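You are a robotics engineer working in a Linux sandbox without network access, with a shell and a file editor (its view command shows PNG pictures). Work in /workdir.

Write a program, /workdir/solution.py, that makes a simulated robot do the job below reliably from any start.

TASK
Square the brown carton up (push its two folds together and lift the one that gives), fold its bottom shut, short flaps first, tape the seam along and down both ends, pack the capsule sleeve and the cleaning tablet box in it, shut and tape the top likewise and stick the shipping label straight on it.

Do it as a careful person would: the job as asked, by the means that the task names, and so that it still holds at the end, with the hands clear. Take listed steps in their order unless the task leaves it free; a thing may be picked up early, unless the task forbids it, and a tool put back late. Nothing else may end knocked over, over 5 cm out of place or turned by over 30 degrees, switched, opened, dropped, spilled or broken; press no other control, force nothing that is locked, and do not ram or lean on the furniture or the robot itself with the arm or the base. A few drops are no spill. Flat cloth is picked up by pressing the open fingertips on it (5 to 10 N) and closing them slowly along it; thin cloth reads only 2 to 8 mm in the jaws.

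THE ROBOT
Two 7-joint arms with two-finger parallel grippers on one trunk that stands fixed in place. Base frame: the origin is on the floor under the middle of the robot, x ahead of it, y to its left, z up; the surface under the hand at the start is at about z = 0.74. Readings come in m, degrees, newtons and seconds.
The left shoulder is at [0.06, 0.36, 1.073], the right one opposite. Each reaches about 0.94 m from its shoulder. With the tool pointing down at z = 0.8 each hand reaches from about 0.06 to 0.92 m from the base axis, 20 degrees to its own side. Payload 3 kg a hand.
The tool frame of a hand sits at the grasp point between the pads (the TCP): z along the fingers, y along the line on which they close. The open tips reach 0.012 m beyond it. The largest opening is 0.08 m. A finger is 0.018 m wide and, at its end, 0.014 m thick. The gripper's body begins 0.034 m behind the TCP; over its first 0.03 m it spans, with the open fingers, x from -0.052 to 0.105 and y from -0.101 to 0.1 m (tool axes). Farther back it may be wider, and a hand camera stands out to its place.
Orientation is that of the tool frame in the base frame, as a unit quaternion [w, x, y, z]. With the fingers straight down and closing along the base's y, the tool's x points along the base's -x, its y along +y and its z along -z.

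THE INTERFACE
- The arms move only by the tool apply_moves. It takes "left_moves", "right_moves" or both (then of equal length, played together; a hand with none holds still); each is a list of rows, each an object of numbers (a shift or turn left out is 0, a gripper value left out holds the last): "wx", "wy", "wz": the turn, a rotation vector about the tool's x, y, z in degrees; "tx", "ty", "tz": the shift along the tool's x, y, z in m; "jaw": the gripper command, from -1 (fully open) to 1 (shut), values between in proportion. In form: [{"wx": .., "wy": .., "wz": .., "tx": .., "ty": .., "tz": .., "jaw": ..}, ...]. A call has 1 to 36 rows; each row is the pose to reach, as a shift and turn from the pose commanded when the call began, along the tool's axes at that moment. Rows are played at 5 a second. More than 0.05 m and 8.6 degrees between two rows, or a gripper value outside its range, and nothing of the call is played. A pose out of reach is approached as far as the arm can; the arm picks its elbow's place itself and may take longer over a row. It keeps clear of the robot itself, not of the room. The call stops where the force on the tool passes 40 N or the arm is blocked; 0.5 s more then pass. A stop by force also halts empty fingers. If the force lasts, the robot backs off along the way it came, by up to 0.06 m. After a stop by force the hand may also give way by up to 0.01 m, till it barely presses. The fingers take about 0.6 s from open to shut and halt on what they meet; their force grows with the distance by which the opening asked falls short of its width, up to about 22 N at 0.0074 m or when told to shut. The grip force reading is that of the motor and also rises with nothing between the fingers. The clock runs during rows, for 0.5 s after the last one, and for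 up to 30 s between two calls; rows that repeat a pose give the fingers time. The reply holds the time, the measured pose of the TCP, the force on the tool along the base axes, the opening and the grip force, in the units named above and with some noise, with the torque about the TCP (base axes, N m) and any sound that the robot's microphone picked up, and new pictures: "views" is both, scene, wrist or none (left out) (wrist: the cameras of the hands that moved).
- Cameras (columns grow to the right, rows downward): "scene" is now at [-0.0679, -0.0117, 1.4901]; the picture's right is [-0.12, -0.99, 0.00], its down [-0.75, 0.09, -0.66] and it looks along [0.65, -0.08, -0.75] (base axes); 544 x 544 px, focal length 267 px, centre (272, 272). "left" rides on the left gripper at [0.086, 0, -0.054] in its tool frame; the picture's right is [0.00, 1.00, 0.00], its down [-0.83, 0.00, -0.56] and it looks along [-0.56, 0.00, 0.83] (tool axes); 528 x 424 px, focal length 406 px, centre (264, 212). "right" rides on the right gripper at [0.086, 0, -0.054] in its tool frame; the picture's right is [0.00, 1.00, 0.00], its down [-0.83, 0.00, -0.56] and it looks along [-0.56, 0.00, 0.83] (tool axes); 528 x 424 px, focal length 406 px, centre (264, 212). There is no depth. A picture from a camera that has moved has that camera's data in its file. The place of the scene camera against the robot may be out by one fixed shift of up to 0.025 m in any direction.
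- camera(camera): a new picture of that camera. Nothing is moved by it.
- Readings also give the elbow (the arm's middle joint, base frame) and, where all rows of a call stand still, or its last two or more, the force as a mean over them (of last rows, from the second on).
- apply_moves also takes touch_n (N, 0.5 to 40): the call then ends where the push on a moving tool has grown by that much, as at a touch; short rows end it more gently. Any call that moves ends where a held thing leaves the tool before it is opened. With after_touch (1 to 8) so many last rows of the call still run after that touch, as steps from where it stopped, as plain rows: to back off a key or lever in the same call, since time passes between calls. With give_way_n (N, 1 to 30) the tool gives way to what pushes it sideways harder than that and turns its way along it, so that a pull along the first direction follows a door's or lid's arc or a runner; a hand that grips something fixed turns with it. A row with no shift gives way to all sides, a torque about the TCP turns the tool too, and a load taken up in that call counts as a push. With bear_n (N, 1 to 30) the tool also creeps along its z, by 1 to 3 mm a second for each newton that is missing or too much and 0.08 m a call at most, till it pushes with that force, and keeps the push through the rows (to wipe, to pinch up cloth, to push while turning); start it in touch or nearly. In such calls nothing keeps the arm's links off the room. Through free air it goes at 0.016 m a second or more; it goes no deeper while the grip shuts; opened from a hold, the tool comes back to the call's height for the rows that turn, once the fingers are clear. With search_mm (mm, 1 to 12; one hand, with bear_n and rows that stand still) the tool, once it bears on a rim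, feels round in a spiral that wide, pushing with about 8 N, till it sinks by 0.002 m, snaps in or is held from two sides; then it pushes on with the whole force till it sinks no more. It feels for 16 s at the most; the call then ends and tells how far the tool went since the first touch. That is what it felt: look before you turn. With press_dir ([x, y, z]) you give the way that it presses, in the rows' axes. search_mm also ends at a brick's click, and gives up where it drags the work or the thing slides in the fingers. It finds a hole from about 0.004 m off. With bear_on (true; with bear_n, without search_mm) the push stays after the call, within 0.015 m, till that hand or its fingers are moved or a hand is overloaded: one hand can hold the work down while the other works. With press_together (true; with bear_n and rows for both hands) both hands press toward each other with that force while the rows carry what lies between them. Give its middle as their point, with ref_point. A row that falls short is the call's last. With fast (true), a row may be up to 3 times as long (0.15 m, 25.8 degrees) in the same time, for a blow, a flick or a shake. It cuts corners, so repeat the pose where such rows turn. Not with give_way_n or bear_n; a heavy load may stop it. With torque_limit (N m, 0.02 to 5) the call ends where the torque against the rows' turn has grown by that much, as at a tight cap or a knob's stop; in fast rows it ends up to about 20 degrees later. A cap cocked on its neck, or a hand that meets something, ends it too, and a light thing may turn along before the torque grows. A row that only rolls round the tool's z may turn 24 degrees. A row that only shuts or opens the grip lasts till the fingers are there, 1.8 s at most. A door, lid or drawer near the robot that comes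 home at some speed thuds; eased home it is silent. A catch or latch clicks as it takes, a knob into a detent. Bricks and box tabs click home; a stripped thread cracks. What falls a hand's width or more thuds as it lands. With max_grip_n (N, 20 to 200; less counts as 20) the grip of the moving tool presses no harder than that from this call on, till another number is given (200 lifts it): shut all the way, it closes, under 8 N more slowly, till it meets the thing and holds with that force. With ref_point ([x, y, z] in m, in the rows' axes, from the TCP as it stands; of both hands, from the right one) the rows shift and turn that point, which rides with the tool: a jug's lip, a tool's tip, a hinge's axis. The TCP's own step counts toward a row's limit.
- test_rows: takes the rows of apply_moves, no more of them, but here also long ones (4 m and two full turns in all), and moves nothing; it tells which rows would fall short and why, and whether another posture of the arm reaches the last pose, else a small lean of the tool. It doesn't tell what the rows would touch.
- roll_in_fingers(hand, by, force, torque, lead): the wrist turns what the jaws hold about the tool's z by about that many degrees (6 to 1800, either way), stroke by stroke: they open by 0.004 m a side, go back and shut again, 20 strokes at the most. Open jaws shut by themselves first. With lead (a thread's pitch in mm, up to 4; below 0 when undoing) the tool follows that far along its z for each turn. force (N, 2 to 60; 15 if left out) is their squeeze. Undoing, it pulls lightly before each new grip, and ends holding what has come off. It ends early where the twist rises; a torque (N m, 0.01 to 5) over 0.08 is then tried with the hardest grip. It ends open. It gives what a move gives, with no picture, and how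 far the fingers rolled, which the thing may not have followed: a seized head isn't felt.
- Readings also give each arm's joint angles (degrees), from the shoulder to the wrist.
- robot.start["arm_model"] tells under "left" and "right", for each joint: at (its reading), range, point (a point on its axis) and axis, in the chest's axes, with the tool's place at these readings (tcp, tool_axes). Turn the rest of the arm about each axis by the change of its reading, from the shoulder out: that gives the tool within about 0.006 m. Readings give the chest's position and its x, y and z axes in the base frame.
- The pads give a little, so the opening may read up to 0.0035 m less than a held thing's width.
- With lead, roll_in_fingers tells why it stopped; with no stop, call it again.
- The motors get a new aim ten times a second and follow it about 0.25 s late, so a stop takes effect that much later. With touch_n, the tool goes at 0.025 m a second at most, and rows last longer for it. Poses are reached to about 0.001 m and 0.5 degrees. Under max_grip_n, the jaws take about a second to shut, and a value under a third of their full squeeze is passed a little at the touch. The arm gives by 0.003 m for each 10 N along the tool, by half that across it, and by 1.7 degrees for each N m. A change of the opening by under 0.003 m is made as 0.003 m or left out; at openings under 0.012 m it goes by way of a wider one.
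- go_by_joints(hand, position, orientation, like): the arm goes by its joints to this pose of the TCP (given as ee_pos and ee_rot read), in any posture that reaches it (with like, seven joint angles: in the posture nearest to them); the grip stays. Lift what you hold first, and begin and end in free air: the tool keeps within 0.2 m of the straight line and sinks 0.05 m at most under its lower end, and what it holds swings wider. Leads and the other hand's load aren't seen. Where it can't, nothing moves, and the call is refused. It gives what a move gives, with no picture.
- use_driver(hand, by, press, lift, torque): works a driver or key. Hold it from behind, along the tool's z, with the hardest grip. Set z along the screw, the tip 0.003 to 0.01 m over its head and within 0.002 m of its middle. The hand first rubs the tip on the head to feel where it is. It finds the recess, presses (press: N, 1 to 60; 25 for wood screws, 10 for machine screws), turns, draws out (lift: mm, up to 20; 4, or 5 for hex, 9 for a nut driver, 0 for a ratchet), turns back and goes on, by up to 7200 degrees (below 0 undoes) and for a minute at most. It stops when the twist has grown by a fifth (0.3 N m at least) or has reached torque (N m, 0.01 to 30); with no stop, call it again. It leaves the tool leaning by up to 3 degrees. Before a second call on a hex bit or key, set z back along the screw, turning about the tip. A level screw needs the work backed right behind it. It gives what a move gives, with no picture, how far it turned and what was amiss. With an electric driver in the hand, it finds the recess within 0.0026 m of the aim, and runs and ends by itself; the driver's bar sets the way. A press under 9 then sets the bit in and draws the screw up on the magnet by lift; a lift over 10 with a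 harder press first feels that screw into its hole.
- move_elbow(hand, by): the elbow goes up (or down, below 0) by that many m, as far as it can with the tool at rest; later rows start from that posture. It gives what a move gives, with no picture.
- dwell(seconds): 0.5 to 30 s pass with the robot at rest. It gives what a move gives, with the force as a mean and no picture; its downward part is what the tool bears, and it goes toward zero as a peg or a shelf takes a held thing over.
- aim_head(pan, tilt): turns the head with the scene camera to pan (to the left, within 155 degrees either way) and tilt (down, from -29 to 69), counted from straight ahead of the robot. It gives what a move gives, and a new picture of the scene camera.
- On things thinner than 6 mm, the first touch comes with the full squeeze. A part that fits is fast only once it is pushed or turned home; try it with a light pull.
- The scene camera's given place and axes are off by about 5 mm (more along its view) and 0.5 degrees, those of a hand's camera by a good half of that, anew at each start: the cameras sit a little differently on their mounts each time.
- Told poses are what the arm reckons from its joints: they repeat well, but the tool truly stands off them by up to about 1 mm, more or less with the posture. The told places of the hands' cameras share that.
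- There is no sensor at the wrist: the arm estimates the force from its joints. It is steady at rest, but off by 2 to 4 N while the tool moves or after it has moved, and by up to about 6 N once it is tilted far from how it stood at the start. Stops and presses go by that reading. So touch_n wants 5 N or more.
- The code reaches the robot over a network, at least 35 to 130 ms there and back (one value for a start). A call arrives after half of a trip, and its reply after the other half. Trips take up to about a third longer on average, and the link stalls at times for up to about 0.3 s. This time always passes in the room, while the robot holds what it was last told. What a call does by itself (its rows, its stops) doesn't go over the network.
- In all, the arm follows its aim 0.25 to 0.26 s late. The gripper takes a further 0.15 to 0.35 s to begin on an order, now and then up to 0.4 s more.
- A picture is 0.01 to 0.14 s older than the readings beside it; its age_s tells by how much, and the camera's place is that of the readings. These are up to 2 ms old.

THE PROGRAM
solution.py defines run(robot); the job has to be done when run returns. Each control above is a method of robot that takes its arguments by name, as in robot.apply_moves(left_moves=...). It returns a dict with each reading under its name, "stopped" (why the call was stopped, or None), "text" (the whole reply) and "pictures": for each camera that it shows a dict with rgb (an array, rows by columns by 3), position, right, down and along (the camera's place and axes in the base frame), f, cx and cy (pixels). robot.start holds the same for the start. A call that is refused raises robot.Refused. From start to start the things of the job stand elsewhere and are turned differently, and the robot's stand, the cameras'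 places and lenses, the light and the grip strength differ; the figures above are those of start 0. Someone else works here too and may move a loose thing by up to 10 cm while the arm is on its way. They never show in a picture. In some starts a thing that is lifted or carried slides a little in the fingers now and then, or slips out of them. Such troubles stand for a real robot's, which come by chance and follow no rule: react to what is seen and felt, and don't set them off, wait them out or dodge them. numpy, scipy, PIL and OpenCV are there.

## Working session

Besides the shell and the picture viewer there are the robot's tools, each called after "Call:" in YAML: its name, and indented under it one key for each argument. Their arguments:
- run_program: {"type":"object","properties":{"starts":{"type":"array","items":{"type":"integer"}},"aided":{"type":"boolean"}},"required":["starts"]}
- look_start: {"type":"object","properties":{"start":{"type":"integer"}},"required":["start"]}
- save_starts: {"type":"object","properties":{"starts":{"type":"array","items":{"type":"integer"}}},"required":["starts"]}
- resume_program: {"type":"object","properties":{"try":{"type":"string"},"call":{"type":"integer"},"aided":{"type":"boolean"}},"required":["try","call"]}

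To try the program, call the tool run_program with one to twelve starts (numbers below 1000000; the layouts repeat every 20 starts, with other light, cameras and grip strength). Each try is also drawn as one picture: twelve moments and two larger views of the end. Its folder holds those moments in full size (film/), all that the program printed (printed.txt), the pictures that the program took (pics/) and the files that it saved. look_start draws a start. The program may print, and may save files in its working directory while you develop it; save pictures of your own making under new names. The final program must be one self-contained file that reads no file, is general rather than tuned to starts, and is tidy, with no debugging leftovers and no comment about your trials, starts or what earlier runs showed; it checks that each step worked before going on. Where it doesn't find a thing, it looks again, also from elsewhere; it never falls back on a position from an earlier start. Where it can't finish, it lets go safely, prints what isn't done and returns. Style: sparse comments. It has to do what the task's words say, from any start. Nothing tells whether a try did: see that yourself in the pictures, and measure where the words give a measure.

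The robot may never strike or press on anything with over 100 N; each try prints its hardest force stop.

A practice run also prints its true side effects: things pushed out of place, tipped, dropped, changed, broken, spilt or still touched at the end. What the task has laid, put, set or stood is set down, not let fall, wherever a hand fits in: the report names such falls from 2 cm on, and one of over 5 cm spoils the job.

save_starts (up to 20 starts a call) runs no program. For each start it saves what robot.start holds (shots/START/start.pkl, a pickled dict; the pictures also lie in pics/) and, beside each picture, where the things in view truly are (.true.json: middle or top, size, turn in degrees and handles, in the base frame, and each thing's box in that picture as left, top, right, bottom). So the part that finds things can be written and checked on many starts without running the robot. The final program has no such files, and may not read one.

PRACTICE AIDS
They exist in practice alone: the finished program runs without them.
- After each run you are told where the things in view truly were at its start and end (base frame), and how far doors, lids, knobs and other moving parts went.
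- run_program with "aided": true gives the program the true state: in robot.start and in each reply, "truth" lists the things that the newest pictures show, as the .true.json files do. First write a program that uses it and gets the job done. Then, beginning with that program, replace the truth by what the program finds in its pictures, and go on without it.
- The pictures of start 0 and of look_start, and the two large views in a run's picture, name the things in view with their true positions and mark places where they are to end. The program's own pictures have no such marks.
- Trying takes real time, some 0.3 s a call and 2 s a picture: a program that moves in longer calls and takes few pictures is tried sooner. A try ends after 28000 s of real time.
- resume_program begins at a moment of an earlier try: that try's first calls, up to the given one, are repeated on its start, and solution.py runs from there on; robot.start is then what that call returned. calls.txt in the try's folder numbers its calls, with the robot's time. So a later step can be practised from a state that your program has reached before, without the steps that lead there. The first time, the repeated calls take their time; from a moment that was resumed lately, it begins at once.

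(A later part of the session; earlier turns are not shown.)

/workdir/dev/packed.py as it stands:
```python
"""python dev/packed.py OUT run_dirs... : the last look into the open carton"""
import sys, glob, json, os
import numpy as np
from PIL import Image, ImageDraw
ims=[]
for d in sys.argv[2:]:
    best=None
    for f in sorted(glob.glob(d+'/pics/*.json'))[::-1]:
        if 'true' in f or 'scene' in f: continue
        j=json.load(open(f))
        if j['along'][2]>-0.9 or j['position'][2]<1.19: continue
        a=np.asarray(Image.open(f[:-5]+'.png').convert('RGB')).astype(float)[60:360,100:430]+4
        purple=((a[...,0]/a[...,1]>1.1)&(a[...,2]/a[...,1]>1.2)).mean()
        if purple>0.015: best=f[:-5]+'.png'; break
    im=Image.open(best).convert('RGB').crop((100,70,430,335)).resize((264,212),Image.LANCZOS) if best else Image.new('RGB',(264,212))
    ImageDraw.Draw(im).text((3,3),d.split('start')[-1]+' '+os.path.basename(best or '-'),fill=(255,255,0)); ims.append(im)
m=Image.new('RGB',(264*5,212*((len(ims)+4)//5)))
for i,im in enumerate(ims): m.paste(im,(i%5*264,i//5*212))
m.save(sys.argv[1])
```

View /tmp/e1.png

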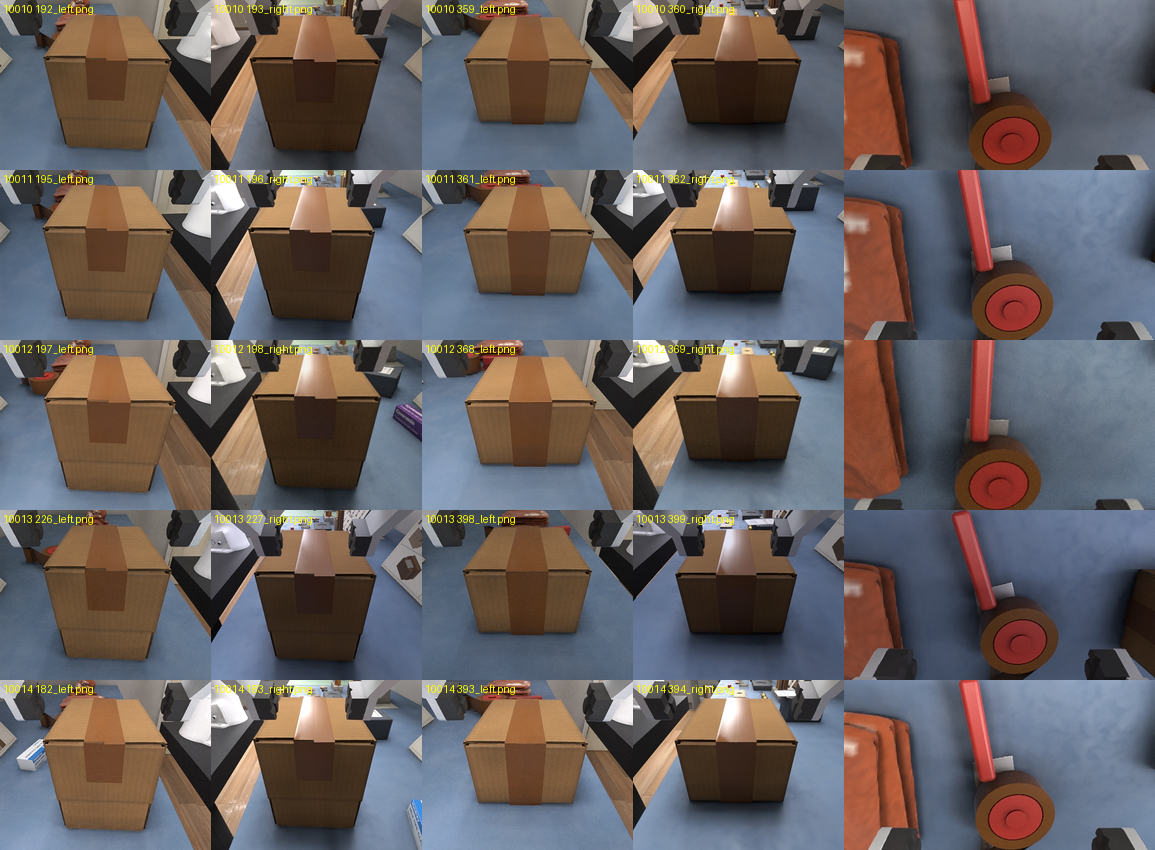

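View /tmp/e2.png

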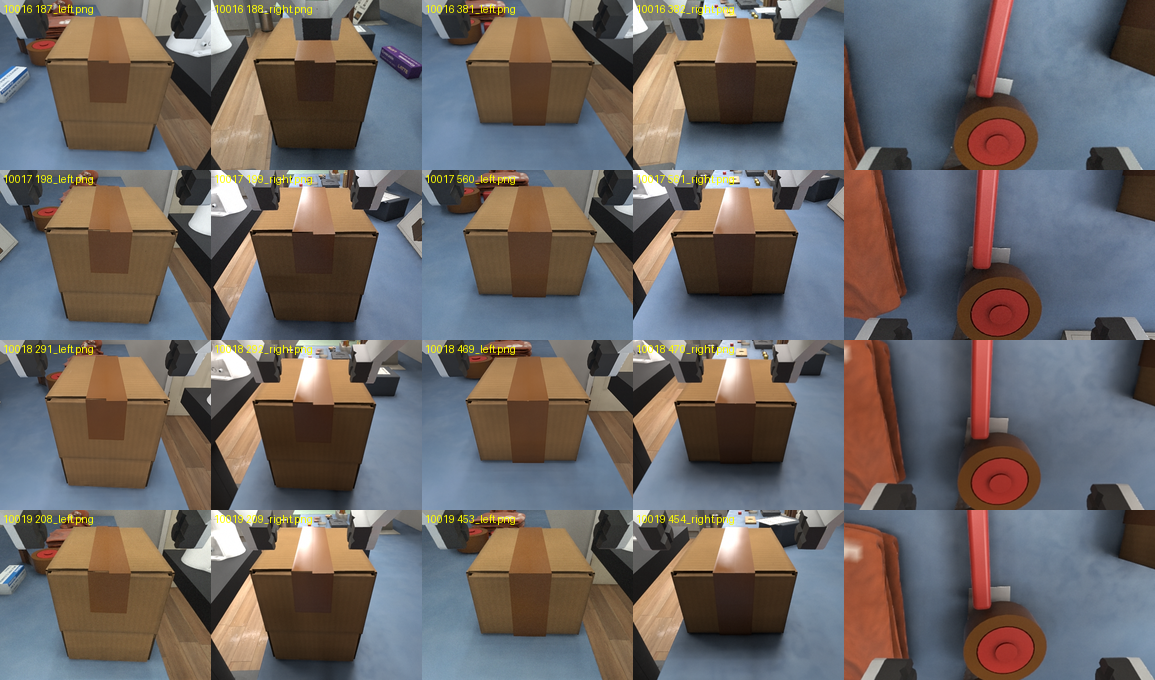

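View /workdir/runs/171_start10015/film.png

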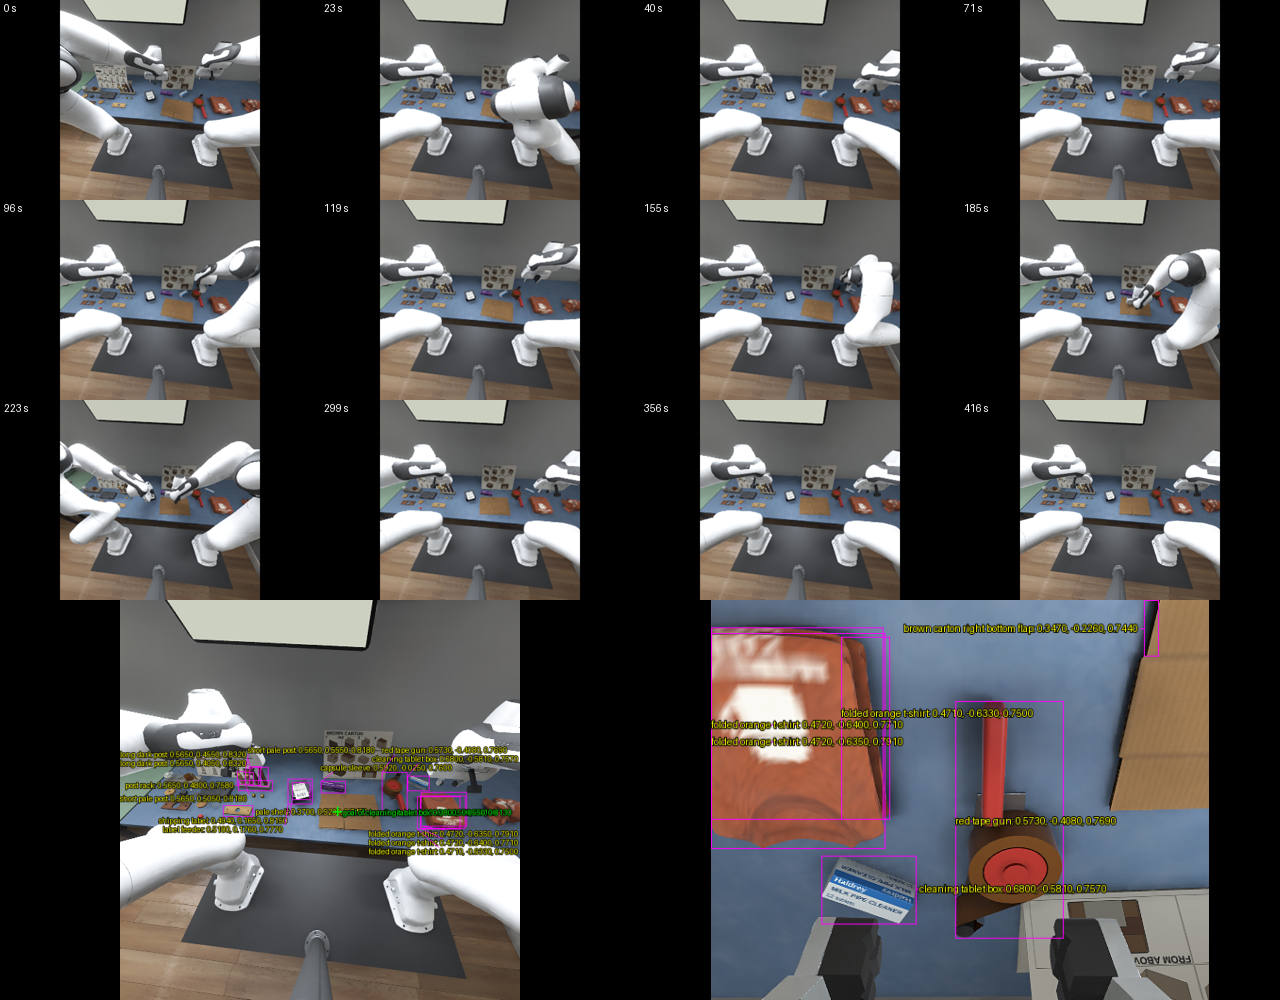

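```bash
cd /workdir && python dev/packed.py /tmp/p.png runs/171_start100{10,11,12,13,14,16,17,18,19}; wc -l runs/171_start10015/calls.txt; head -c 6000 runs/171_start10015/calls.txt; wc -l src/*
```

```text
180 runs/171_start10015/calls.txt
1 2.2 s apply_moves
2 4.2 s apply_moves
3 6.1 s apply_moves
4 6.2 s camera
5 6.2 s camera
6 8.4 s apply_moves
7 8.4 s camera
8 9.0 s camera
9 15.0 s apply_moves
10 18.4 s apply_moves
11 18.5 s camera
12 19.9 s apply_moves
13 22.6 s go_by_joints
14 23.8 s apply_moves
15 25.7 s apply_moves
16 25.8 s camera
17 28.4 s apply_moves
18 30.7 s apply_moves
19 32.2 s apply_moves
20 34.2 s apply_moves
21 36.2 s apply_moves
22 37.4 s apply_moves
23 39.8 s go_by_joints
24 41.0 s apply_moves
25 44.3 s apply_moves
26 44.4 s camera
27 47.9 s apply_moves
28 49.5 s apply_moves
29 49.5 s camera
30 50.8 s apply_moves
31 53.6 s go_by_joints
32 54.8 s apply_moves
33 54.8 s camera
34 56.1 s apply_moves
35 61.1 s go_by_joints
36 62.2 s apply_moves
37 62.3 s camera
38 63.6 s apply_moves
39 70.6 s go_by_joints
40 72.3 s apply_moves
41 72.4 s camera
42 82.1 s apply_moves
43 85.3 s apply_moves
44 89.8 s apply_moves
45 94.8 s apply_moves
46 96.1 s apply_moves
47 100.6 s apply_moves
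48 100.6 s camera
49 103.9 s apply_moves
50 103.9 s camera
51 109.0 s apply_moves
52 109.1 s camera
53 110.4 s apply_moves
54 111.7 s apply_moves
55 118.6 s go_by_joints
56 120.9 s apply_moves
57 121.0 s camera
58 134.2 s apply_moves
59 134.3 s camera
60 143.9 s apply_moves
61 144.0 s camera
62 147.4 s apply_moves
63 149.7 s apply_moves
64 151.5 s apply_moves
65 155.4 s apply_moves
66 157.4 s apply_moves
67 159.5 s apply_moves
68 161.3 s apply_moves
69 163.3 s apply_moves
70 165.3 s apply_moves
71 167.3 s go_by_joints
72 168.4 s apply_moves
73 171.8 s apply_moves
74 171.9 s camera
75 175.9 s apply_moves
76 177.1 s apply_moves
77 178.8 s go_by_joints
78 181.6 s apply_moves
79 181.6 s camera
80 183.4 s apply_moves
81 185.4 s apply_moves
82 187.3 s apply_moves
83 190.3 s apply_moves
84 193.7 s apply_moves
85 193.8 s camera
86 197.9 s apply_moves
87 199.7 s apply_moves
88 202.2 s apply_moves
89 202.3 s camera
90 203.9 s apply_moves
91 206.0 s apply_moves
92 207.6 s apply_moves
93 208.7 s apply_moves
94 209.9 s apply_moves
95 210.6 s apply_moves
96 211.4 s apply_moves
97 212.1 s apply_moves
98 212.9 s apply_moves
99 214.1 s apply_moves
100 218.0 s apply_moves
101 222.5 s apply_moves
102 248.1 s dwell
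103 250.6 s apply_moves
104 252.8 s apply_moves
105 254.3 s apply_moves
106 256.7 s apply_moves
107 258.1 s apply_moves
108 263.0 s go_by_joints
109 265.1 s apply_moves
110 265.2 s camera
111 267.1 s apply_moves
112 267.2 s camera
113 268.7 s apply_moves
114 274.2 s apply_moves
115 275.6 s apply_moves
116 280.0 s go_by_joints
117 281.2 s apply_moves
118 282.4 s apply_moves
119 284.3 s go_by_joints
120 286.6 s apply_moves
121 286.7 s camera
122 288.2 s apply_moves
123 293.5 s apply_moves
124 294.7 s apply_moves
125 299.1 s go_by_joints
126 300.2 s apply_moves
127 301.4 s apply_moves
128 303.3 s go_by_joints
129 305.5 s apply_moves
130 305.5 s camera
131 307.1 s apply_moves
132 312.5 s apply_moves
133 313.9 s apply_moves
134 318.4 s go_by_joints
135 319.5 s apply_moves
136 320.7 s apply_moves
137 322.6 s go_by_joints
138 324.8 s apply_moves
139 324.8 s camera
140 326.3 s apply_moves
141 331.7 s apply_moves
142 332.9 s apply_moves
143 337.2 s go_by_joints
144 338.3 s apply_moves
145 339.5 s apply_moves
146 341.4 s go_by_joints
147 343.6 s apply_moves
148 343.6 s camera
149 345.1 s apply_moves
150 350.8 s apply_moves
151 352.0 s apply_moves
152 356.4 s go_by_joints
153 357.6 s apply_moves
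154 358.8 s apply_moves
155 360.8 s go_by_joints
156 363.0 s apply_moves
157 363.0 s camera
158 364.6 s apply_moves
159 370.3 s apply_moves
160 371.5 s apply_moves
161 375.8 s go_by_joints
162 376.9 s apply_moves
163 378.1 s apply_moves
164 380.0 s go_by_joints
165 382.2 s apply_moves
166 382.2 s camera
167 383.8 s apply_moves
168 389.7 s apply_moves
169 390.9 s apply_moves
170 395.3 s go_by_joints
171 396.5 s apply_moves
172 397.7 s apply_moves
173 399.7 s go_by_joints
174 401.9 s apply_moves
175 401.9 s camera
176 403.4 s apply_moves
177 408.8 s apply_moves
178 410.0 s apply_moves
179 414.4 s go_by_joints
180 415.5 s apply_moves
    96 src/a_base.py
   212 src/b_motion.py
   309 src/c_vision.py
   175 src/d_poses.py
   336 src/e_plan.py
   689 src/f_job.py
    10 src/g_run.py
   173 src/z_dev.py
  2000 total
```

View /tmp/p.png

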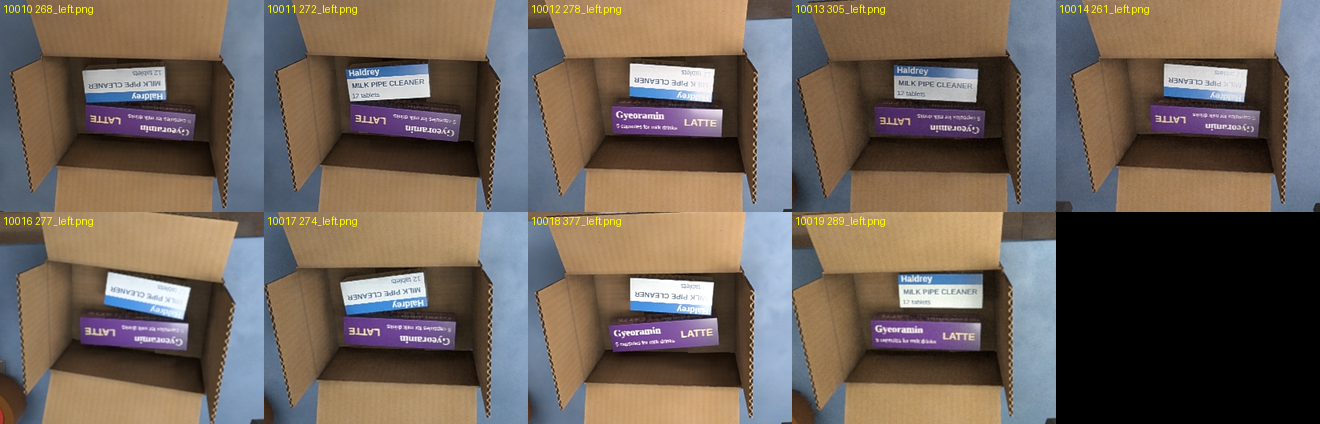

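```bash
cd /workdir && sed -n 1,345p src/f_job.py
```

```text
SHAPES = {CARTON: flat_shape, GUN: gun_shape, LABEL: label_shape,
          SLEEVE: partial(goods_shape, SLEEVE), TABLETS: partial(goods_shape, TABLETS)}
FLAP_STATES = ((0, 0), (85, 0), (85, 50), (90, 90), (0, -64), (85, -64))
Load = collections.namedtuple("Load", "name least_gap place way_back like", defaults=[None])
Step = collections.namedtuple("Step", "what do check ready", defaults=[lambda: None, None])


class Job:
    def __init__(self, robot):
        self.robot, self.bot = robot, Bot(robot)
        self.lenses = {camera: Lens() for camera in HANDS}
        self.places, self.shapes, self.edge, self.clutter, self.bench = {}, {CARTON: flat_shape()}, 0.0, None, None
        self.held, self.lost, self.blocked, self.doubted = {}, {}, set(), np.zeros(3)
        self.seen, self.strips, self.fresh_strip, self.peeling = None, [], False, None
        self.gun_retreat, self.gun_home, self.gun_shift, self.left_undone = [], None, 0.0, {}
        self.failed_fetches, self.failed_shifts, self.turned_back = 0, 0, 0

    def picture(self, camera):
        return self.robot.camera(camera=camera)["pictures"][camera]

    def view(self, camera):
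        self.seen = View(self.picture(camera), self.lenses[camera], self.edge, self.bot.gap(camera))
        return self.seen

    def home(self, hands=(R, L), poses=HOME):
        for h in hands:
            if np.linalg.norm(self.bot.aim[h][0] - poses[h][0]) > 0.01:
                self.bot.enter({h: [poses[h]]})

    def alone(self, h, poses, gap):
        other = OTHER[h]
        near = min(np.linalg.norm((at - HOME[other][0])[:2]) for at, _ in poses) < 0.3
        self.home([other], ASIDE if near else HOME)
        self.bot.enter({h: poses}, {h: gap})

    def look(self, target, distance, lean=20):
        h = L if target[1] > (-0.2 if target[0] < 0.55 else -0.03) else R
        h = OTHER[h] if h in self.held else h
        self.alone(h, [view_pose(h, target, distance, lean)], 0.08)
        return self.view(h)

    def search(self, name, shape, views):
        """Looks for a thing in these views and, while it isn't found, at the best guess and all over the table."""
        spots, guessing = [(0.45, -0.05), (0.5, -0.4), (0.5, 0.3), (0.65, -0.1)], False
        while True:
            match, place = max((view.search(name, shape) for view in views), key=lambda result: result[0])
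            if match > 0.5:
                return place
            guessing = match > 0.3 and not guessing
            if not (guessing or spots):
                raise Failed(f"the {name} wasn't found")
            x, y = place[:2] if guessing else spots.pop(0)
            views = [self.look(V(min(x, 0.7), y, TABLE), 0.42)]

    def locate(self, name, shape=None, extras=((),), play=0, near=None):
        """A close look at a thing. Gives its place, then the shape's arguments: one of extras, refined if it has play."""
        shape, place = shape or SHAPES[name], self.places[name] if near is None else near
        for lean in (20, 20, 30, 12):
            corners = placed(np.vstack(shape(*extras[0])), place)
            middle, span = (corners.max(0) + corners.min(0)) / 2, np.ptp(corners, axis=0)
            view = self.look(middle, 0.25 + 0.5 * span[2] + 0.3 * span[1], lean)
            fitted, match = view.fit(name, shape, [(*place, *extra) for extra in extras], (0.016, 0.016, 6, *[play] * len(extras[0])))
            self.note(name, fitted, match)
            if match > 0.65 and np.linalg.norm(fitted[:2] - place[:2]) < 0.04:
                self.places[name], self.shapes[name] = fitted[:3], shape(*fitted[3:])
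                return fitted
            place = fitted[:3] if match > 0.65 else self.search(name, partial(shape, *extras[0]), [view])
        raise Failed(f"the {name} doesn't look as it should")

    def confirm(self, name, h, slack=(0.014, 0.014, 10)):
        """A last look from right beside a thing. A place that was looked at anew after a doubt is trusted."""
        place = self.places[name]
        fitted, match = self.view(h).fit(name, lambda: self.shapes[name], [place], (0.006, 0.006, 3), 4, whole=False)
        self.note("confirm", name[:3], (fitted - place) * (1000, 1000, 1), match)
        if (match < 0.5 or np.any(abs(fitted - place) > slack)) and np.any(abs(self.doubted - place) > slack):
            self.doubted = place
            raise Failed(f"the {name} seems to have been moved")

    def note(self, *a):
        pass

    def see_tube(self, far=0.121):
        if abs(self.locate(CARTON, lambda lean: tube_shape(lean, far), [(0,)], 16)[3]) > 22:
            raise Failed("the carton isn't square")

    def see_flaps(self, z, short, long, goods=()):
        """Checks the standing carton. If it has strayed, it is put back on its spot once folded flaps brace it."""
        find = partial(self.locate, CARTON, partial(box_shape, z), sorted(FLAP_STATES, key=lambda state: state != (short, long)))
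        place, angles = np.split(find(), [3])
        if np.any(np.sign(angles) != np.sign((short, long))):
            raise Failed("the flaps don't stand as they should")
        strayed = np.any(abs(place - self.bench) > (0.016, 0.016, 6)) or stretch(place) > 0.026
        if strayed and (short or z == UPRIGHT) and self.failed_shifts < 2:
            self.shift_carton(z)
            find()
        for name in goods:
            if not self.seen.holds(name, self.places[CARTON]):
                raise Failed(f"the {name} isn't in the carton")

    def see_tape(self, z):
        if z not in self.strips:
            raise Failed("the seam isn't taped")
        self.fresh_strip = False
        self.see_flaps(z, 90, 90)
        place = self.places[CARTON]
        self.bot.enter({h: [on(place, end_view(h, z))] for h in HANDS})
        contrast = [self.view(h).tape_contrast(place, SIDE[h], z + HALF[2] - 0.033) for h in HANDS]
        self.note("tails", tuple(contrast))
        if min(contrast) < 0.14:
            if self.strips.count(z) < 3:
                raise Failed("the tape doesn't run down both ends")
            self.left_undone[z] = f"tape down both ends from the {'top' if z == UPRIGHT else 'bottom'}"

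    def room(self, *names, extra=()):
        return Room(self.clutter, *extra, *(solid(BODIES[name], self.places[name]) for name in names))

    def both(self, place, pose, values, retry=True):
        """Both hands follow pose(h, value). If a jolt stops them, they go on once from where they are."""
        paths = {h: [on(place, pose(h, v)) for v in values] for h in HANDS}
        try:
            self.bot.play(paths)
        except Failed:
            if not retry:
                raise
            self.both(place, pose, values[nearest(paths[R], self.bot.aim[R]):], False)

    def survey(self):
        self.bot.enter({h: [LOOKOUT[h]] for h in HANDS}, {h: 0.08 for h in HANDS})
        pictures = {h: [self.picture(h)] for h in HANDS}
        self.bot.move_all({h: [rolled(LOOKOUT[h], -SIDE[h] * a) for a in (15, 30, 45)] for h in HANDS})
        for h in HANDS:
            pictures[h].append(self.picture(h))
            self.lenses[h].calibrate(pictures[h], self.bot.gap(h))
        starts = sum((View(pictures[h][0], self.lenses[h]).table_starts() for h in HANDS), [])
        if len(starts) < 5:
            raise Failed("the table's edge wasn't found")
        self.edge = float(np.percentile(starts, 25))
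        views = [View(pictures[h][i], self.lenses[h], self.edge) for i in (0, 1) for h in HANDS]
        self.places = {name: self.search(name, shape, views) for name, shape in SHAPES.items()}
        self.clutter = clutter(views[:2], self.places)

    def choose_flat(self, *fixed):
        return choose_flat(self.room(GUN, LABEL, *fixed), self.room(*SIZE), self.edge, self.places[CARTON], self.bench)

    def plan_path(self):
        """Chooses the carton's spot. Gives the points that it and the hands pass on the way there, and at work there."""
        self.bench = choose_bench(self.room(GUN, LABEL), self.room(*SIZE), self.edge)
        return opening_sweeps(self.places[CARTON], self.choose_flat(), self.bench) + bench_sweeps(self.bench)

    def make_room(self):
        """Sets things aside if they lie in the carton's path, or could not be taken once it stands."""
        sweeps, gun, room = self.plan_path(), self.places[GUN], self.room(CARTON, *SIZE)
        shifts = [x - gun[0] for x in (0.48, 0.46, 0.44) if x > gun[0] + 0.05 and room.clearance(placed(GUN_POINTS, (x, *gun[1:]))) > 0.012]
        if shifts and not self.gun_shift and crowding(self.room(GUN, LABEL), sweeps) > 0.02:
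            self.see_gun()
            self.take_gun(shifts[0])
            self.put_back(R)
            sweeps = self.plan_path()
        passed = np.vstack([*sweeps, placed(hand_points([gun_grasp()], 0.05), self.places[GUN])])
        for name, others in ((TABLETS, ()), (SLEEVE, (TABLETS,))):
            later = self.room(GUN, LABEL, *others, extra=[solid(OPEN_CARTON, self.bench)])
            now = self.room(*(other for other in self.places if other != name))
            in_the_way = Room(solid(BODIES[name], self.places[name])).clearance(passed) < 0.014
            way = None if in_the_way else first_in_reach(name, packings(name, self.places[name], later, self.bench), self.bot.arms)
            if way is None or way.roll or way.cramped > 0.02:
                way = self.take_goods(name, parkings(name, self.locate(name), now, later, Room(traced(passed)), self.edge))
                self.set_down(way.hand, way.goal, *way.onward[:-1])

    def check_held(self, h):
        name, least_gap, place, *_ = self.held[h]
        if self.bot.gap(h) < least_gap or "left the tool" in str(self.bot.last["stopped"]):
            del self.held[h]
            self.lost[name], self.places[name] = place, V(*self.bot.pose(h)[0][:2], self.places[name][2])
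            self.bot.jaws(h, self.bot.gap(h) + 0.01)
            raise Failed(f"the {name} slipped out")

    def set_down(self, h, place, *poses):
        *over, pose = poses
        self.bot.move(h, *over, shifted(pose, 0.05 * Z), shifted(pose, 0.025 * Z))
        self.check_held(h)
        self.bot.creep(h, pose, touch_n=10)
        self.check_held(h)
        self.bot.jaws(h, self.bot.gap(h) + 0.024)
        self.places[self.held.pop(h).name] = place
        self.bot.move(h, shifted(pose, 0.05 * Z), over[-1])

    def take_goods(self, name, ways):
        way = first_in_reach(name, (way for way in ways if (way.hand, way.lean, way.roll) not in self.blocked), self.bot.arms)
        if way is None:
            raise Failed(f"the {name} is out of reach")
        bot, h, (pose, lifted) = self.bot, way.hand, taking_poses(name, way)
        self.note("take", h, str(way.end.round(2)), way.lean, way.roll, way.cramped, "" if way.goal is None else str(way.goal.round(2)))
        self.alone(h, [shifted(pose, 0.07 * Z), pose, lifted, *way.onward], SIZE[name][1] + 0.022)
        self.confirm(name, h)
        self.blocked.add((h, way.lean, way.roll))
        bot.lower(h, pose)
        self.blocked.clear()
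        for opening in V(*SIZE[name][1:]) - 0.0045:
            bot.jaws(h, opening + 0.0032 * bool(way.roll))
            if bot.gap(h) > opening + (0.004 if way.roll else 0.0008):
                break
        if way.roll:
            bot.move(h, shifted(pose, 0.01 * Z))
            bot.jaws(h, opening)
        self.held[h] = Load(name, opening + 0.0008, way.end, (lifted, pose))
        self.note("grip", bot.gap(h), bot.last[h + "_finger_force"])
        bot.move(h, shifted(pose, 0.02 * Z), lifted)
        self.check_held(h)
        return way

    def slide_carton(self):
        for height in (0.0085, 0.0075, 0.007, 0.0065):
            start = self.locate(CARTON)
            flat = self.choose_flat(*SIZE)
            if np.linalg.norm((flat - start) * (1, 1, 0.003)) < 0.012:
                return
            h = L if start[1] + flat[1] > -0.1 else R
            over, press = (touch(V(0, 0, TABLE + z), down(), -Z, 0.08) for z in (0.03, height))
            self.alone(h, [on(start, over), on(flat, press)], 0.08)
            self.confirm(CARTON, h)
            self.bot.creep(h, on(start, press), touch_n=20)
            self.bot.play({h: path(self.bot.aim[h], [on(flat, press)], 0.008, 2)})
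            self.bot.move(h, on(flat, over), raised(on(flat, over), 0.95))
            self.places[CARTON] = flat
        self.locate(CARTON)

    def square(self):
        self.slide_carton()
        bot, place = self.bot, self.places[CARTON]
        K = axes(place)[1]
        outside = {h: shifted(on(place, square_pose(h, 2)), K @ Y * SIDE[h] * 0.012) for h in HANDS}
        bot.enter({h: [shifted(outside[h], 0.012 * Z), *(on(place, square_pose(h, a)) for a in (45, 90))] for h in (R, L)}, {L: 0.0, R: 0.046})
        self.confirm(CARTON, L, (0.05, 0.015, 6))
        bot.creep(L, shifted(outside[L], 0.003 * Z), step=0.002)
        bot.creep(L, shifted(outside[L], -0.005 * Z), step=0.0005, touch_n=6)
        error = np.clip(bot.pose(L)[0][2] + 0.0015 - outside[L][0][2], -0.002, 0.003) * Z

        def pose(h, a, press=0.003):
            return shifted(square_pose(h, a, push, press), error * (h == L))

        bot.move_all({L: [shifted(outside[L], error)], R: [outside[R]]}, step=0.005)
        push, rest = 0.0, bot.force(R)
        bot.creep(L, on(place, pose(L, 2)))
        for push in steps(-0.003, 0.03, 0.003):
            bot.creep(R, on(place, pose(R, 2)))
            if (rest - bot.force(R)) @ K @ Y > 18:
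                break
        else:
            raise Failed("the fingers missed the folds")
        self.note("push", error[2], push, rest - bot.force(R))
        self.both(place, pose, steps(2, 131, 4))
        bot.dwell(25)
        bot.play({R: [on(place, pose(R, a, 0.001)) for a in steps(131, 94.5, 4)]})
        bot.creep(R, shifted(bot.aim[R], K @ V(0, -0.012, 0.008)), step=0.002)
        bot.move_all({h: [shifted(bot.aim[h], K @ V(0, SIDE[h] * 0.03, 0.1))] for h in HANDS})
        self.places[CARTON] = place + (*K[:2, 1] * 0.01, 0)

    def flip(self, flip):
        start, end = self.places[CARTON], lying_place(self.bench) if flip[1] == LYING else self.bench

        def pose(h, k, lift=0.0, out=-0.002):
            return on(part_way(start, end, k), flip_pose(h, flip, k, lift, out))

        def play(values):
            self.bot.play({h: [pose(h, *v) for v in values] for h in HANDS})

        self.bot.enter({h: [pose(h, 0, 0.08, 0.045), pose(h, 0), pose(h, 0.3, 0.015), pose(h, 0.6, 0.015), pose(h, 1)] for h in (R, L)},
                       {h: 0.0 for h in HANDS})
        self.confirm(CARTON, L)
        self.bot.play({h: path(self.bot.aim[h], [pose(h, 0, 0, 0.0185)], 0.005) for h in HANDS}, touch_n=20)
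        if self.bot.last["stopped"]:
            raise Failed("a hand met something beside the carton")
        play([(0, 0, out) for out in (0.0125, 0.0075, 0.0035, 0.0015, 0, -0.002, -0.002)])
        turning = ([(0, lift) for lift in (0, 0.002, 0.006, 0.011, 0.015)] + [(k * k * (3 - 2 * k), 0.015) for k in steps(0, 1, 1 / 25)]
                   + [(1, lift) for lift in (0.011, 0.007, 0.004, 0.002, 0.0005, 0)])
        play(turning[1:])
        slid = flip is FLIPS[0] and self.turned_back < 2 and self.would_topple(end)
        if slid:
            self.turned_back += 1
            play(turning[::-1])
        k = 0 if slid else 1
        play([(k, 0, out) for out in (0.0005, 0.0035, 0.0115, 0.0215)] + [(k, up, 0.0215 + up / 4) for up in steps(0, 0.16, 0.04)])
        self.places[CARTON] = part_way(start, end, k)
        if slid:
            raise Failed("the carton slid between the hands")

    def would_topple(self, place):
        """Whether the table shows within the outline of the open carton that the hands are about to let go of."""
        view, shape = View(self.picture("scene"), Lens(), self.edge), box_shape(UPSIDE_DOWN, 0, 0)
        fitted = view.fit(CARTON, lambda: shape, [place], (0.008, 0.008, 0), 3)[0]
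        share = cv2.mean(np.float32(view.table), view.draw(shape, fitted))[0]
        self.note("topple", share)
        return share > 0.15

    def shift_carton(self, z):
        """Carries it back to its spot. The hands stand steeper if they have to pass over something beside it."""
        low, steep = ((z, z, 0.035 * Z, 0, slant) for slant in (28, 45))
        hands = hand_points([on(self.places[CARTON], flip_pose(h, low, 0, 0, 0.02)) for h in HANDS])
        self.failed_shifts += 1
        self.flip(low if self.room(GUN, LABEL).clearance(hands) > 0.012 and self.failed_shifts == 1 else steep)
        self.failed_shifts = 0

    def bend(self, pose, angles, gap, seconds, away, hover=0.015):
        """Both hands bend two opposite flaps together, so that the carton stays put, and hold them till the creases set."""
        bot, place, (start, limit, back) = self.bot, self.places[CARTON], angles
        bot.enter({h: [on(place, shifted(pose(h, start, hover), 0.03 * Z)), *(on(place, pose(h, a)) for a in (start, 10, 90, limit))]
                   for h in (R, L)}, {h: gap for h in HANDS})
        self.confirm(CARTON, L)
        bot.move_all({h: [on(place, pose(h, start, hover))] for h in HANDS}, step=0.015)
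        self.both(place, lambda h, off: pose(h, start, off), hover * V(0.66, 0.33, 0.13, 0))
        self.both(place, pose, [*steps(start, -10, 4)] * (start < -10) + [*steps(max(start, -10), 40, 2.8), *steps(40, limit, 4.5)])
        bot.dwell(seconds)
        self.both(place, pose, steps(limit, back, 5))
        bot.move_all({h: [shifted(bot.aim[h], axes(place)[1] @ (away * (SIDE[h], SIDE[h], 1)))] for h in HANDS})

    def fold_short_flaps(self, z):
        self.bend(partial(short_pose, z), (0, 152 if z == UPSIDE_DOWN else 139, 65), 0.08, 25, V(0, 0.05, 0.13))

    def fold_long_flaps(self, z):
        self.bend(partial(long_pose, z), (0 if z == UPSIDE_DOWN else -75, 92, 30), 0.06, 20, V(-0.03, 0, 0.1))

    def spread_flaps(self):
        self.bend(partial(spread_pose, UPRIGHT), (0, 115, 45), 0.06, 3, 0.1 * Z, 0.008)

    def gun_way(self, place):
        """The poses down to the gun, and the posture that they need if it lies close to the shoulder."""
        pose = on(place, gun_grasp())
        way = [shifted(pose, V(max(0.04, 0.49 - pose[0][0]), 0, 0.24)), shifted(pose, 0.05 * Z), pose]
        return way, ELBOW_OUT if self.bot.arms[R].posture(way)[1] < 9 else None

    def take_gun(self, shift=0.0):
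        """Picks the gun up. It is to be put down again this far ahead of where it lay at first."""
        bot, ((high, above, pose), like) = self.bot, self.gun_way(self.places[GUN])
        bot.enter({R: [high, above, pose]}, {R: 0.05}, like)
        bot.move(R, above)
        self.confirm(GUN, R)
        bot.lower(R, pose)
        bot.jaws(R, 0.0)
        if self.gun_home is None:
            self.gun_home = self.places[GUN]
        self.gun_shift, place = shift, self.gun_home + shift * X
        way, like = self.gun_way(place)
        self.held[R] = Load(GUN, 0.015, place, way[::2], like)
        bot.move(R, above, high)
        self.check_held(R)
```

```bash
cd /workdir && sed -n 345,689p src/f_job.py; cat src/g_run.py
```

```text
        self.check_held(R)

    def put_back(self, h):
        *_, place, way_back, like = self.held[h]
        if like:
            self.bot.enter({h: way_back}, like=like)
        self.set_down(h, place, *way_back)

    def find_fallen_gun(self):
        """Looks at it from all sides: where it was last, and then all over the table."""
        spots = [self.places[GUN], (0.55, -0.35), (0.5, 0.15), (0.62, -0.1), (0.5, -0.55)]
        for _ in range(7):
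            target, views = V(*spots.pop(0)[:2], GUN_Z), []
            for yaw in (0, 70, -70, 180):
                pose = side_view(target, yaw)
                h = L if pose[0][1] > MIDDLE else R
                if self.bot.arms[h].posture([levelled(pose), pose])[1] > 4 and self.passes(partial(self.alone, h, [pose], 0.08)):
                    views.append(View(self.picture(h), self.lenses[h]))
            lie, match = fit_fallen_gun(views, self.shapes[CARTON], self.places[CARTON], self.edge) if len(views) > 1 else (None, 0.0)
            self.note("fallen", lie, match, views)
            if match > 0.3:
                spots.insert(0, fallen(V(0.06, 0, GUN_Z), lie))
                if match > 0.5 and np.linalg.norm((spots[0] - target)[:2]) < 0.12:
                    self.places[GUN] = spots[0]
                    return lie
            spots.append(target)
        raise Failed("the tape gun wasn't found")

    def slide_gun(self, h, poses):
        """Two fingertips bear on the gun's head and push it over the table."""
        bot = self.bot
        self.alone(h, poses, 0.07)
        bot.creep(h, shifted(poses[1], 0.014 * Z), touch_n=7)
        if not bot.last["stopped"]:
            bot.creep(h, poses[1], step=0.0007, touch_n=7)
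        bot.play({h: path(bot.aim[h], [raised(pose, bot.aim[h][0][2]) for pose in poses[4::4] + poses[-1:]], 0.006, 2)}, bear_n=12)
        bot.sync(h)
        self.places[GUN] = bot.aim[h][0]
        bot.move(h, shifted(bot.aim[h], 0.06 * Z))

    def tip_gun(self, lie, room):
        def rating(choice):
            h, (cost, poses) = choice
            return min(10, self.bot.arms[h].posture(poses)[1]) - 1000 * (cost + lack(room, hand_points(poses, 0.08))) - (h == L)

        bot, (h, (_, poses)) = self.bot, max(itertools.product(HANDS, tippings(lie, room)), key=rating)
        _, grip, *tilted, away = poses
        self.alone(h, poses, 0.08)
        bot.lower(h, grip)
        bot.jaws(h, 0.048)
        try:
            bot.creep(h, *tilted)
        finally:
            bot.jaws(h, 0.08)
        bot.creep(h, away, step=0.008)

    def right_gun(self, rise, carry, lay):
        bot = self.bot
        self.alone(R, [shifted(rise[0], 0.06 * Z), *rise, *carry, *lay], 0.056)
        bot.lower(R, rise[0])
        try:
            bot.jaws(R, 0.0, max_grip_n=20)
            for poses, step in ((rise[:1], 0.01), (rise, 0.015), (carry, 0.02), (lay, 0.01)):
                if bot.gap(R) > 0.015:
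                    bot.creep(R, *poses, step=step)
                    self.note("righting", bot.gap(R), bot.force(R))
        finally:
            bot.jaws(R, 0.045, max_grip_n=200)
            self.places[GUN] = bot.aim[R][0] + 0.1 * X
        bot.move(R, shifted(bot.aim[R], 0.06 * Z))

    def way_home(self, lie, place, room):
        """The one move that takes the gun to its place, if there is one."""
        slides = slidings(lie, place, room, self.bot.arms) if on_its_plate(lie) else ()
        lifts = rightings(lie, place, room, self.edge, self.bot.arms[R])
        return next(itertools.chain((partial(self.slide_gun, *way) for way in slides), (partial(self.right_gun, *way) for way in lifts)), None)

    def next_move(self, lie, place, rooms):
        """A way home, or a slide after which there is one, in the first room that has it. Else the most promising slide."""
        slides = []
        for room in rooms:
            move, tried = self.way_home(lie, place, room), collections.Counter()
            if move:
                return move
            for station in stations(lie, place, room, self.edge)[:200]:
                for way in itertools.islice(slidings(lie, station[:3], room, self.bot.arms), int(tried[station[2]] < 3)):
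                    tried[station[2]] += 1
                    slides.append(partial(self.slide_gun, *way))
                    if self.way_home(station, place, room):
                        return slides[-1]
        if not slides:
            raise Failed("the tape gun is out of reach")
        return slides[0]

    def fetch_gun(self, place):
        """Brings a gun that has slipped out back to its place."""
        self.passes(partial(self.locate, CARTON, self.shapes[CARTON].copy))
        things = [solid(self.shapes[CARTON], self.places[CARTON]), *(solid(BODIES[name], self.places[name]) for name in (LABEL, *SIZE))]
        for _ in range(7):
            lie = self.find_fallen_gun()
            rooms = [Room(cells, *things) for cells in (self.clutter, trimmed(self.clutter, self.places[GUN]))]
            if abs(wrap(lie[5], 180)) > 60:
                self.tip_gun(lie, rooms[0])
            elif on_its_plate(lie) and np.all(abs(wrap(place - lie[:3])) < (0.018, 0.018, 8)):
                self.places[GUN] = lie[:3]
                return
            else:
                self.next_move(lie, place, rooms)()
        raise Failed("the tape gun isn't back in its place")

    def see_gun(self):
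        place = self.places[GUN]
        if not self.passes(partial(self.locate, GUN)):
            self.lost[GUN] = place
            raise Failed("the tape gun doesn't lie as it did")

    def see_gun_home(self):
        if GUN not in self.left_undone:
            self.see_gun()
            if np.any(abs(wrap(self.places[GUN] - self.gun_home)) > (0.025, 0.025, 15)):
                raise Failed("the tape gun lies off its place")

    def return_gun(self):
        """If it has slid in the fingers, it was put down off its place."""
        if not self.passes(self.see_gun_home) and not self.lost:
            self.take_gun()
            self.put_back(R)

    def recover(self):
        """Finds what has slipped out. A gun that has done its work and can't be fetched doesn't hold up the rest."""
        for name, place in list(self.lost.items()):
            if name != GUN:
                self.locate(name)
            elif self.failed_fetches < 2 or UPRIGHT not in self.strips:
                self.failed_fetches += 1
                self.fetch_gun(place)
                self.failed_fetches = 0
            else:
                self.left_undone[GUN] = "put the tape gun back"
            del self.lost[name]

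    def tape(self, z):
        """The left hand holds the flaps down; the gun rolls up the left end, along the seam and down the right end."""
        bot, place, end, slid = self.bot, self.places[CARTON], HALF[1], 0.0

        def holding(along, *ups):
            return [on(place, hold_pose(z, along, up)) for up in ups]

        def roll(points):
            bot.heard = ""
            bot.play({R: [on(place, gun_pose(z, *point, slid=slid)) for point in points]})
            self.note("roll", bot.force(R), bot.heard)
            self.check_held(R)
            return bot.heard

        if self.fresh_strip:
            return
        self.see_gun()
        self.home([R])
        bot.enter({L: holding(-0.053, 0.13, 0)}, like=WRIST_CLEAR)
        self.confirm(CARTON, L)
        bot.move(L, *holding(-0.053, 0.055), gap=0.08)
        bot.creep(L, *holding(-0.053, 0.02))
        bot.creep(L, *holding(-0.053, -0.004), gap=0.06)
        self.note("hold", bot.last["left_joint angles"], bot.force(L), bot.last["right_finger_force"])
        self.take_gun(self.gun_shift if z == UPSIDE_DOWN else 0.0)
        detour = [on(place, pose) for pose in gun_detour(z)]
        self.gun_retreat = detour[-2::-1]
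        bot.move(R, *detour)
        self.note("gun", bot.last["right_joint angles"], bot.last["right_finger_force"])
        press = np.interp(bot.last["right_finger_force"], (24, 40), (0.005, 0.002)) + 0.003 * self.strips.count(z)
        for deep in press + V(0, 0.003, 0.006, 0.009):
            rise = [(end - deep - 0.6 * press * ramp(up, -0.045, 0) + 0.005 * ramp(up, 0, 0.015), up) for up in steps(-0.045, 0.027, 0.0036)]
            if "rip" in roll([(end + out - deep, -0.045) for out in steps(0.03, 0, 0.003)] + rise[:7]) and "rip" in roll(rise[7:]):
                break
            bot.move(R, shifted(bot.aim[R], 0.04 * Y), detour[-1], step=0.01)
        else:
            raise Failed("the tape didn't take")
        roll([(end - s - deep, 0.027) for s in (0.005, 0.01)] + [(end - 0.01 - deep, 0.025)])
        rest = bot.force(R)[2]
        for up in steps(0.025, 0, 0.0015):
            bot.play({R: [on(place, gun_pose(z, end - 0.01 - deep, up))]})
            if bot.force(R)[2] > rest + 7:
                slid = up - 0.012
                break
        self.note("slid", slid, bot.force(R)[2] - rest)
        if "rip" not in roll([(end - s, 0.0095) for s in steps(0.01 + deep, 0.05, 0.003)]):
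            raise Failed("the tape didn't take")
        bot.creep(L, *holding(-0.053, 0.02), step=0.005)
        bot.move(L, on(place, shifted(hold_pose(z, -0.05, 0.04), -0.11 * X)))
        self.gun_retreat = [on(place, gun_pose(z, -end - 0.13, 0.05, -110))]
        roll([(end - s, 0.0095, np.interp(s, (0.05, 0.19), (-85, -130))) for s in steps(0.05, 0.2, 0.006)])
        bot.move(L, *holding(0.04, 0.04, 0.008))
        bot.creep(L, *holding(0.04, -0.005))
        self.note("hold2", bot.force(L))
        roll([(-end - out, 0.0095, -130) for out in steps(-0.007, 0.024, 0.004)]
             + [(-end - 0.024, 0.0095 - 0.0145 * k, -130 - 30 * k) for k in steps(0, 1, 0.15)]
             + [(-end - out, -0.005, -160) for out in steps(0.024, 0.004 - press / 2, 0.003)])
        roll([(-end - 0.004 + press / 2, up, -160) for up in steps(-0.005, -0.042, 0.004)])
        if "snap" not in roll([(-end - out, -0.042, np.interp(out, (0.02, 0.06), (-160, -141))) for out in steps(0.004, 0.13, 0.008)]):
            raise Failed("the tape wasn't cut")
        self.strips.append(z)
        self.fresh_strip = True
        bot.move_all({R: self.gun_retreat, L: holding(0.04, 0.1)})
        self.gun_retreat = []
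        self.put_back(R)

    def pack(self, name, others):
        bot, place = self.bot, self.places[CARTON]
        if self.seen.holds(name, place):
            return
        room = self.room(GUN, LABEL, *others, extra=[solid(OPEN_CARTON, place)])
        way = self.take_goods(name, packings(name, self.locate(name), room, place))
        h, (*over, inside) = way.hand, way.onward
        bot.move(h, *over)
        self.check_held(h)
        bot.lower(h, inside, 0.015)
        bot.jaws(h, self.held.pop(h).least_gap + 0.0097)
        self.places[name] = place
        bot.move(h, shifted(bot.aim[h], 0.03 * Z), raised(bot.aim[h], 1.0), step=0.025)

    def take_label(self):
        """Pinches the label's free end and peels it off. A jolt as the jaws shut on it doesn't end that."""
        bot, label, place = self.bot, self.locate(LABEL), self.places[CARTON]
        room = self.room(GUN, extra=[solid(box_shape(UPRIGHT), place)])
        h, swing, pitch = self.peeling = choose_peeling(label, place, room, bot.arms, self.blocked)
        self.note("peel", *self.peeling)
        _, before, *bent, peeled, lifted = poses = peel_poses(h, swing, label, pitch)
        self.blocked.add(self.peeling)
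        self.home([OTHER[h]], ASIDE if h == R else HOME)
        bot.enter({h: poses}, {h: 0.045})
        self.blocked.clear()
        self.confirm(LABEL, h)
        bot.move(h, before)
        bot.move(h, bent[0], step=0.01)
        try:
            bot.play({h: bent + bent[-1:] * 5}, {h: [*np.linspace(0.045, 0.014, len(bent))] + [0.0] * 5})
        except Failed:
            if bot.gap(h) > 0.02:
                raise
            bot.jaws(h, 0.0)
        self.held[h] = Load(LABEL, -1, label, (lifted, bent[-1]))
        bot.creep(h, peeled)
        bot.move(h, lifted, step=0.012)

    def stick_label(self):
        if not self.held:
            self.take_label()
        bot, place, (h, swing, _) = self.bot, self.places[CARTON], self.peeling
        *laying, free, away = poses = lay_poses(h, swing, place)
        other = OTHER[h]

        def dab(along, *ups):
            return [on(place, dab_pose(other, along, up)) for up in ups]

        bot.enter({h: poses})
        bot.enter({other: dab(0.11, 0.12) + dab(0.035, 0) + dab(-0.05, 0)}, {other: 0.03})
        bot.creep(h, *laying)
        bot.move(other, *dab(0.02, 0.02))
        bot.creep(other, *dab(0.02, -0.004))
        del self.held[h]
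        bot.jaws(h, 0.012)
        bot.creep(h, free, step=0.002)
        bot.move(h, away)
        self.home([h])
        for along in (0.02, 0.047, 0.0, -0.02, -0.047):
            bot.creep(other, *dab(along, 0.006, -0.004, -0.004, 0.006))
        bot.move(other, raised(bot.aim[other], 1.0))

    def see_label(self):
        place = self.places[CARTON]
        goal = V(*placed(LABEL_ACROSS * X, place)[:2], place[2] + 90)
        off = self.locate(LABEL, partial(label_shape, UPRIGHT + HALF[2]), near=goal) - goal
        if np.linalg.norm(off[:2]) > 0.03 or abs(wrap(off[2], 180)) > 8:
            raise Failed("the label isn't straight on the carton")

    def withdraw(self, keep=None):
        """Lifts the hands off the work, puts back what they hold, and takes them home."""
        bot, retreat, self.gun_retreat = self.bot, self.gun_retreat, []
        calmly = partial(contextlib.suppress, Failed, self.robot.Refused)
        bot.sync(*HANDS)
        for h in list(self.held):
            self.passes(partial(self.check_held, h))
        for pose in retreat and [shifted(bot.aim[R], 0.02 * Z), *retreat[nearest(retreat, bot.aim[R]):]]:
            with calmly():
                bot.move(R, pose, step=0.02)
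        for h in sorted(HANDS, key=lambda h: -bot.aim[h][0][2]):
            back = shifted(bot.aim[h], 0.02 * Z - 0.015 * bot.aim[h][1][:, 2])
            if back[0][2] < 1.03:
                with calmly():
                    bot.move(h, back, levelled(back), step=0.02)
        for h in sorted(HANDS, key=lambda h: h not in self.held):
            with calmly():
                if h in self.held and self.held[h].name != keep:
                    bot.enter({h: self.held[h].way_back}, like=self.held[h].like)
                    self.set_down(h, self.held[h].place, *self.held[h].way_back)
            with calmly():
                self.home([h])
            if h in self.held:
                self.passes(partial(self.check_held, h))

    def steps(self):
        flaps, bottom, top = partial(partial, self.see_flaps), UPSIDE_DOWN, UPRIGHT
        return [Step("look the table over", self.survey),
                Step("make room", self.make_room),
                Step("square the carton up", self.square, self.see_tube),
                Step("stand it bottom up", partial(self.flip, FLIPS[0]), flaps(bottom, 0, 0)),
                Step("fold the bottom's short flaps", partial(self.fold_short_flaps, bottom), flaps(bottom, 85, 0)),
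                Step("fold the bottom's long flaps", partial(self.fold_long_flaps, bottom), flaps(bottom, 85, 50)),
                Step("tape the bottom", partial(self.tape, bottom), partial(self.see_tape, bottom), flaps(bottom, 85, 50)),
                Step("lay the carton on its side", partial(self.flip, FLIPS[1]), partial(self.see_tube, HALF[2])),
                Step("stand it upright", partial(self.flip, FLIPS[2]), flaps(top, 0, 0)),
                Step("spread the top's long flaps", self.spread_flaps, flaps(top, 0, -64)),
                Step("pack the capsule sleeve", partial(self.pack, SLEEVE, [TABLETS]), flaps(top, 0, -64, [SLEEVE])),
                Step("pack the tablet box", partial(self.pack, TABLETS, []), flaps(top, 0, -64, SIZE)),
                Step("fold the top's short flaps", partial(self.fold_short_flaps, top), flaps(top, 85, -64)),
                Step("fold the top's long flaps", partial(self.fold_long_flaps, top), flaps(top, 85, 50)),
                Step("tape the top", partial(self.tape, top), partial(self.see_tape, top), flaps(top, 85, 50)),
                Step("stick the label on", self.stick_label, self.see_label, partial(self.locate, CARTON, partial(box_shape, top))),
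                Step("put the tape gun back", self.return_gun, self.see_gun_home, lambda: None)]

    def carry_out(self, before, step):
        """Does a step. After a trouble it looks whether the step before still stands, else whether this one came off."""
        for attempt in range(8):
            try:
                self.recover()
                if attempt and not self.passes(step.ready or before.check):
                    step.check()
                    return True
                step.do()
                step.check()
                return True
            except (Failed, self.robot.Refused) as trouble:
                print(f"Trouble in the step '{step.what}': {trouble}")
                self.note("trouble")
                self.withdraw(keep=LABEL)
        return False

    def passes(self, check):
        with contextlib.suppress(Failed):
            check()
            return True
        return False


def run(robot):
    job = Job(robot)
    plan, done = job.steps(), 0
    try:
        while done < len(plan) and job.carry_out(plan[max(0, done - 1)], plan[done]):
            done += 1
    finally:
        job.withdraw()
        undone = [*job.left_undone.values(), *(step.what for step in plan[done:])]
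        print("Not done: " + "; ".join(undone) if undone else "The job is done.")
```

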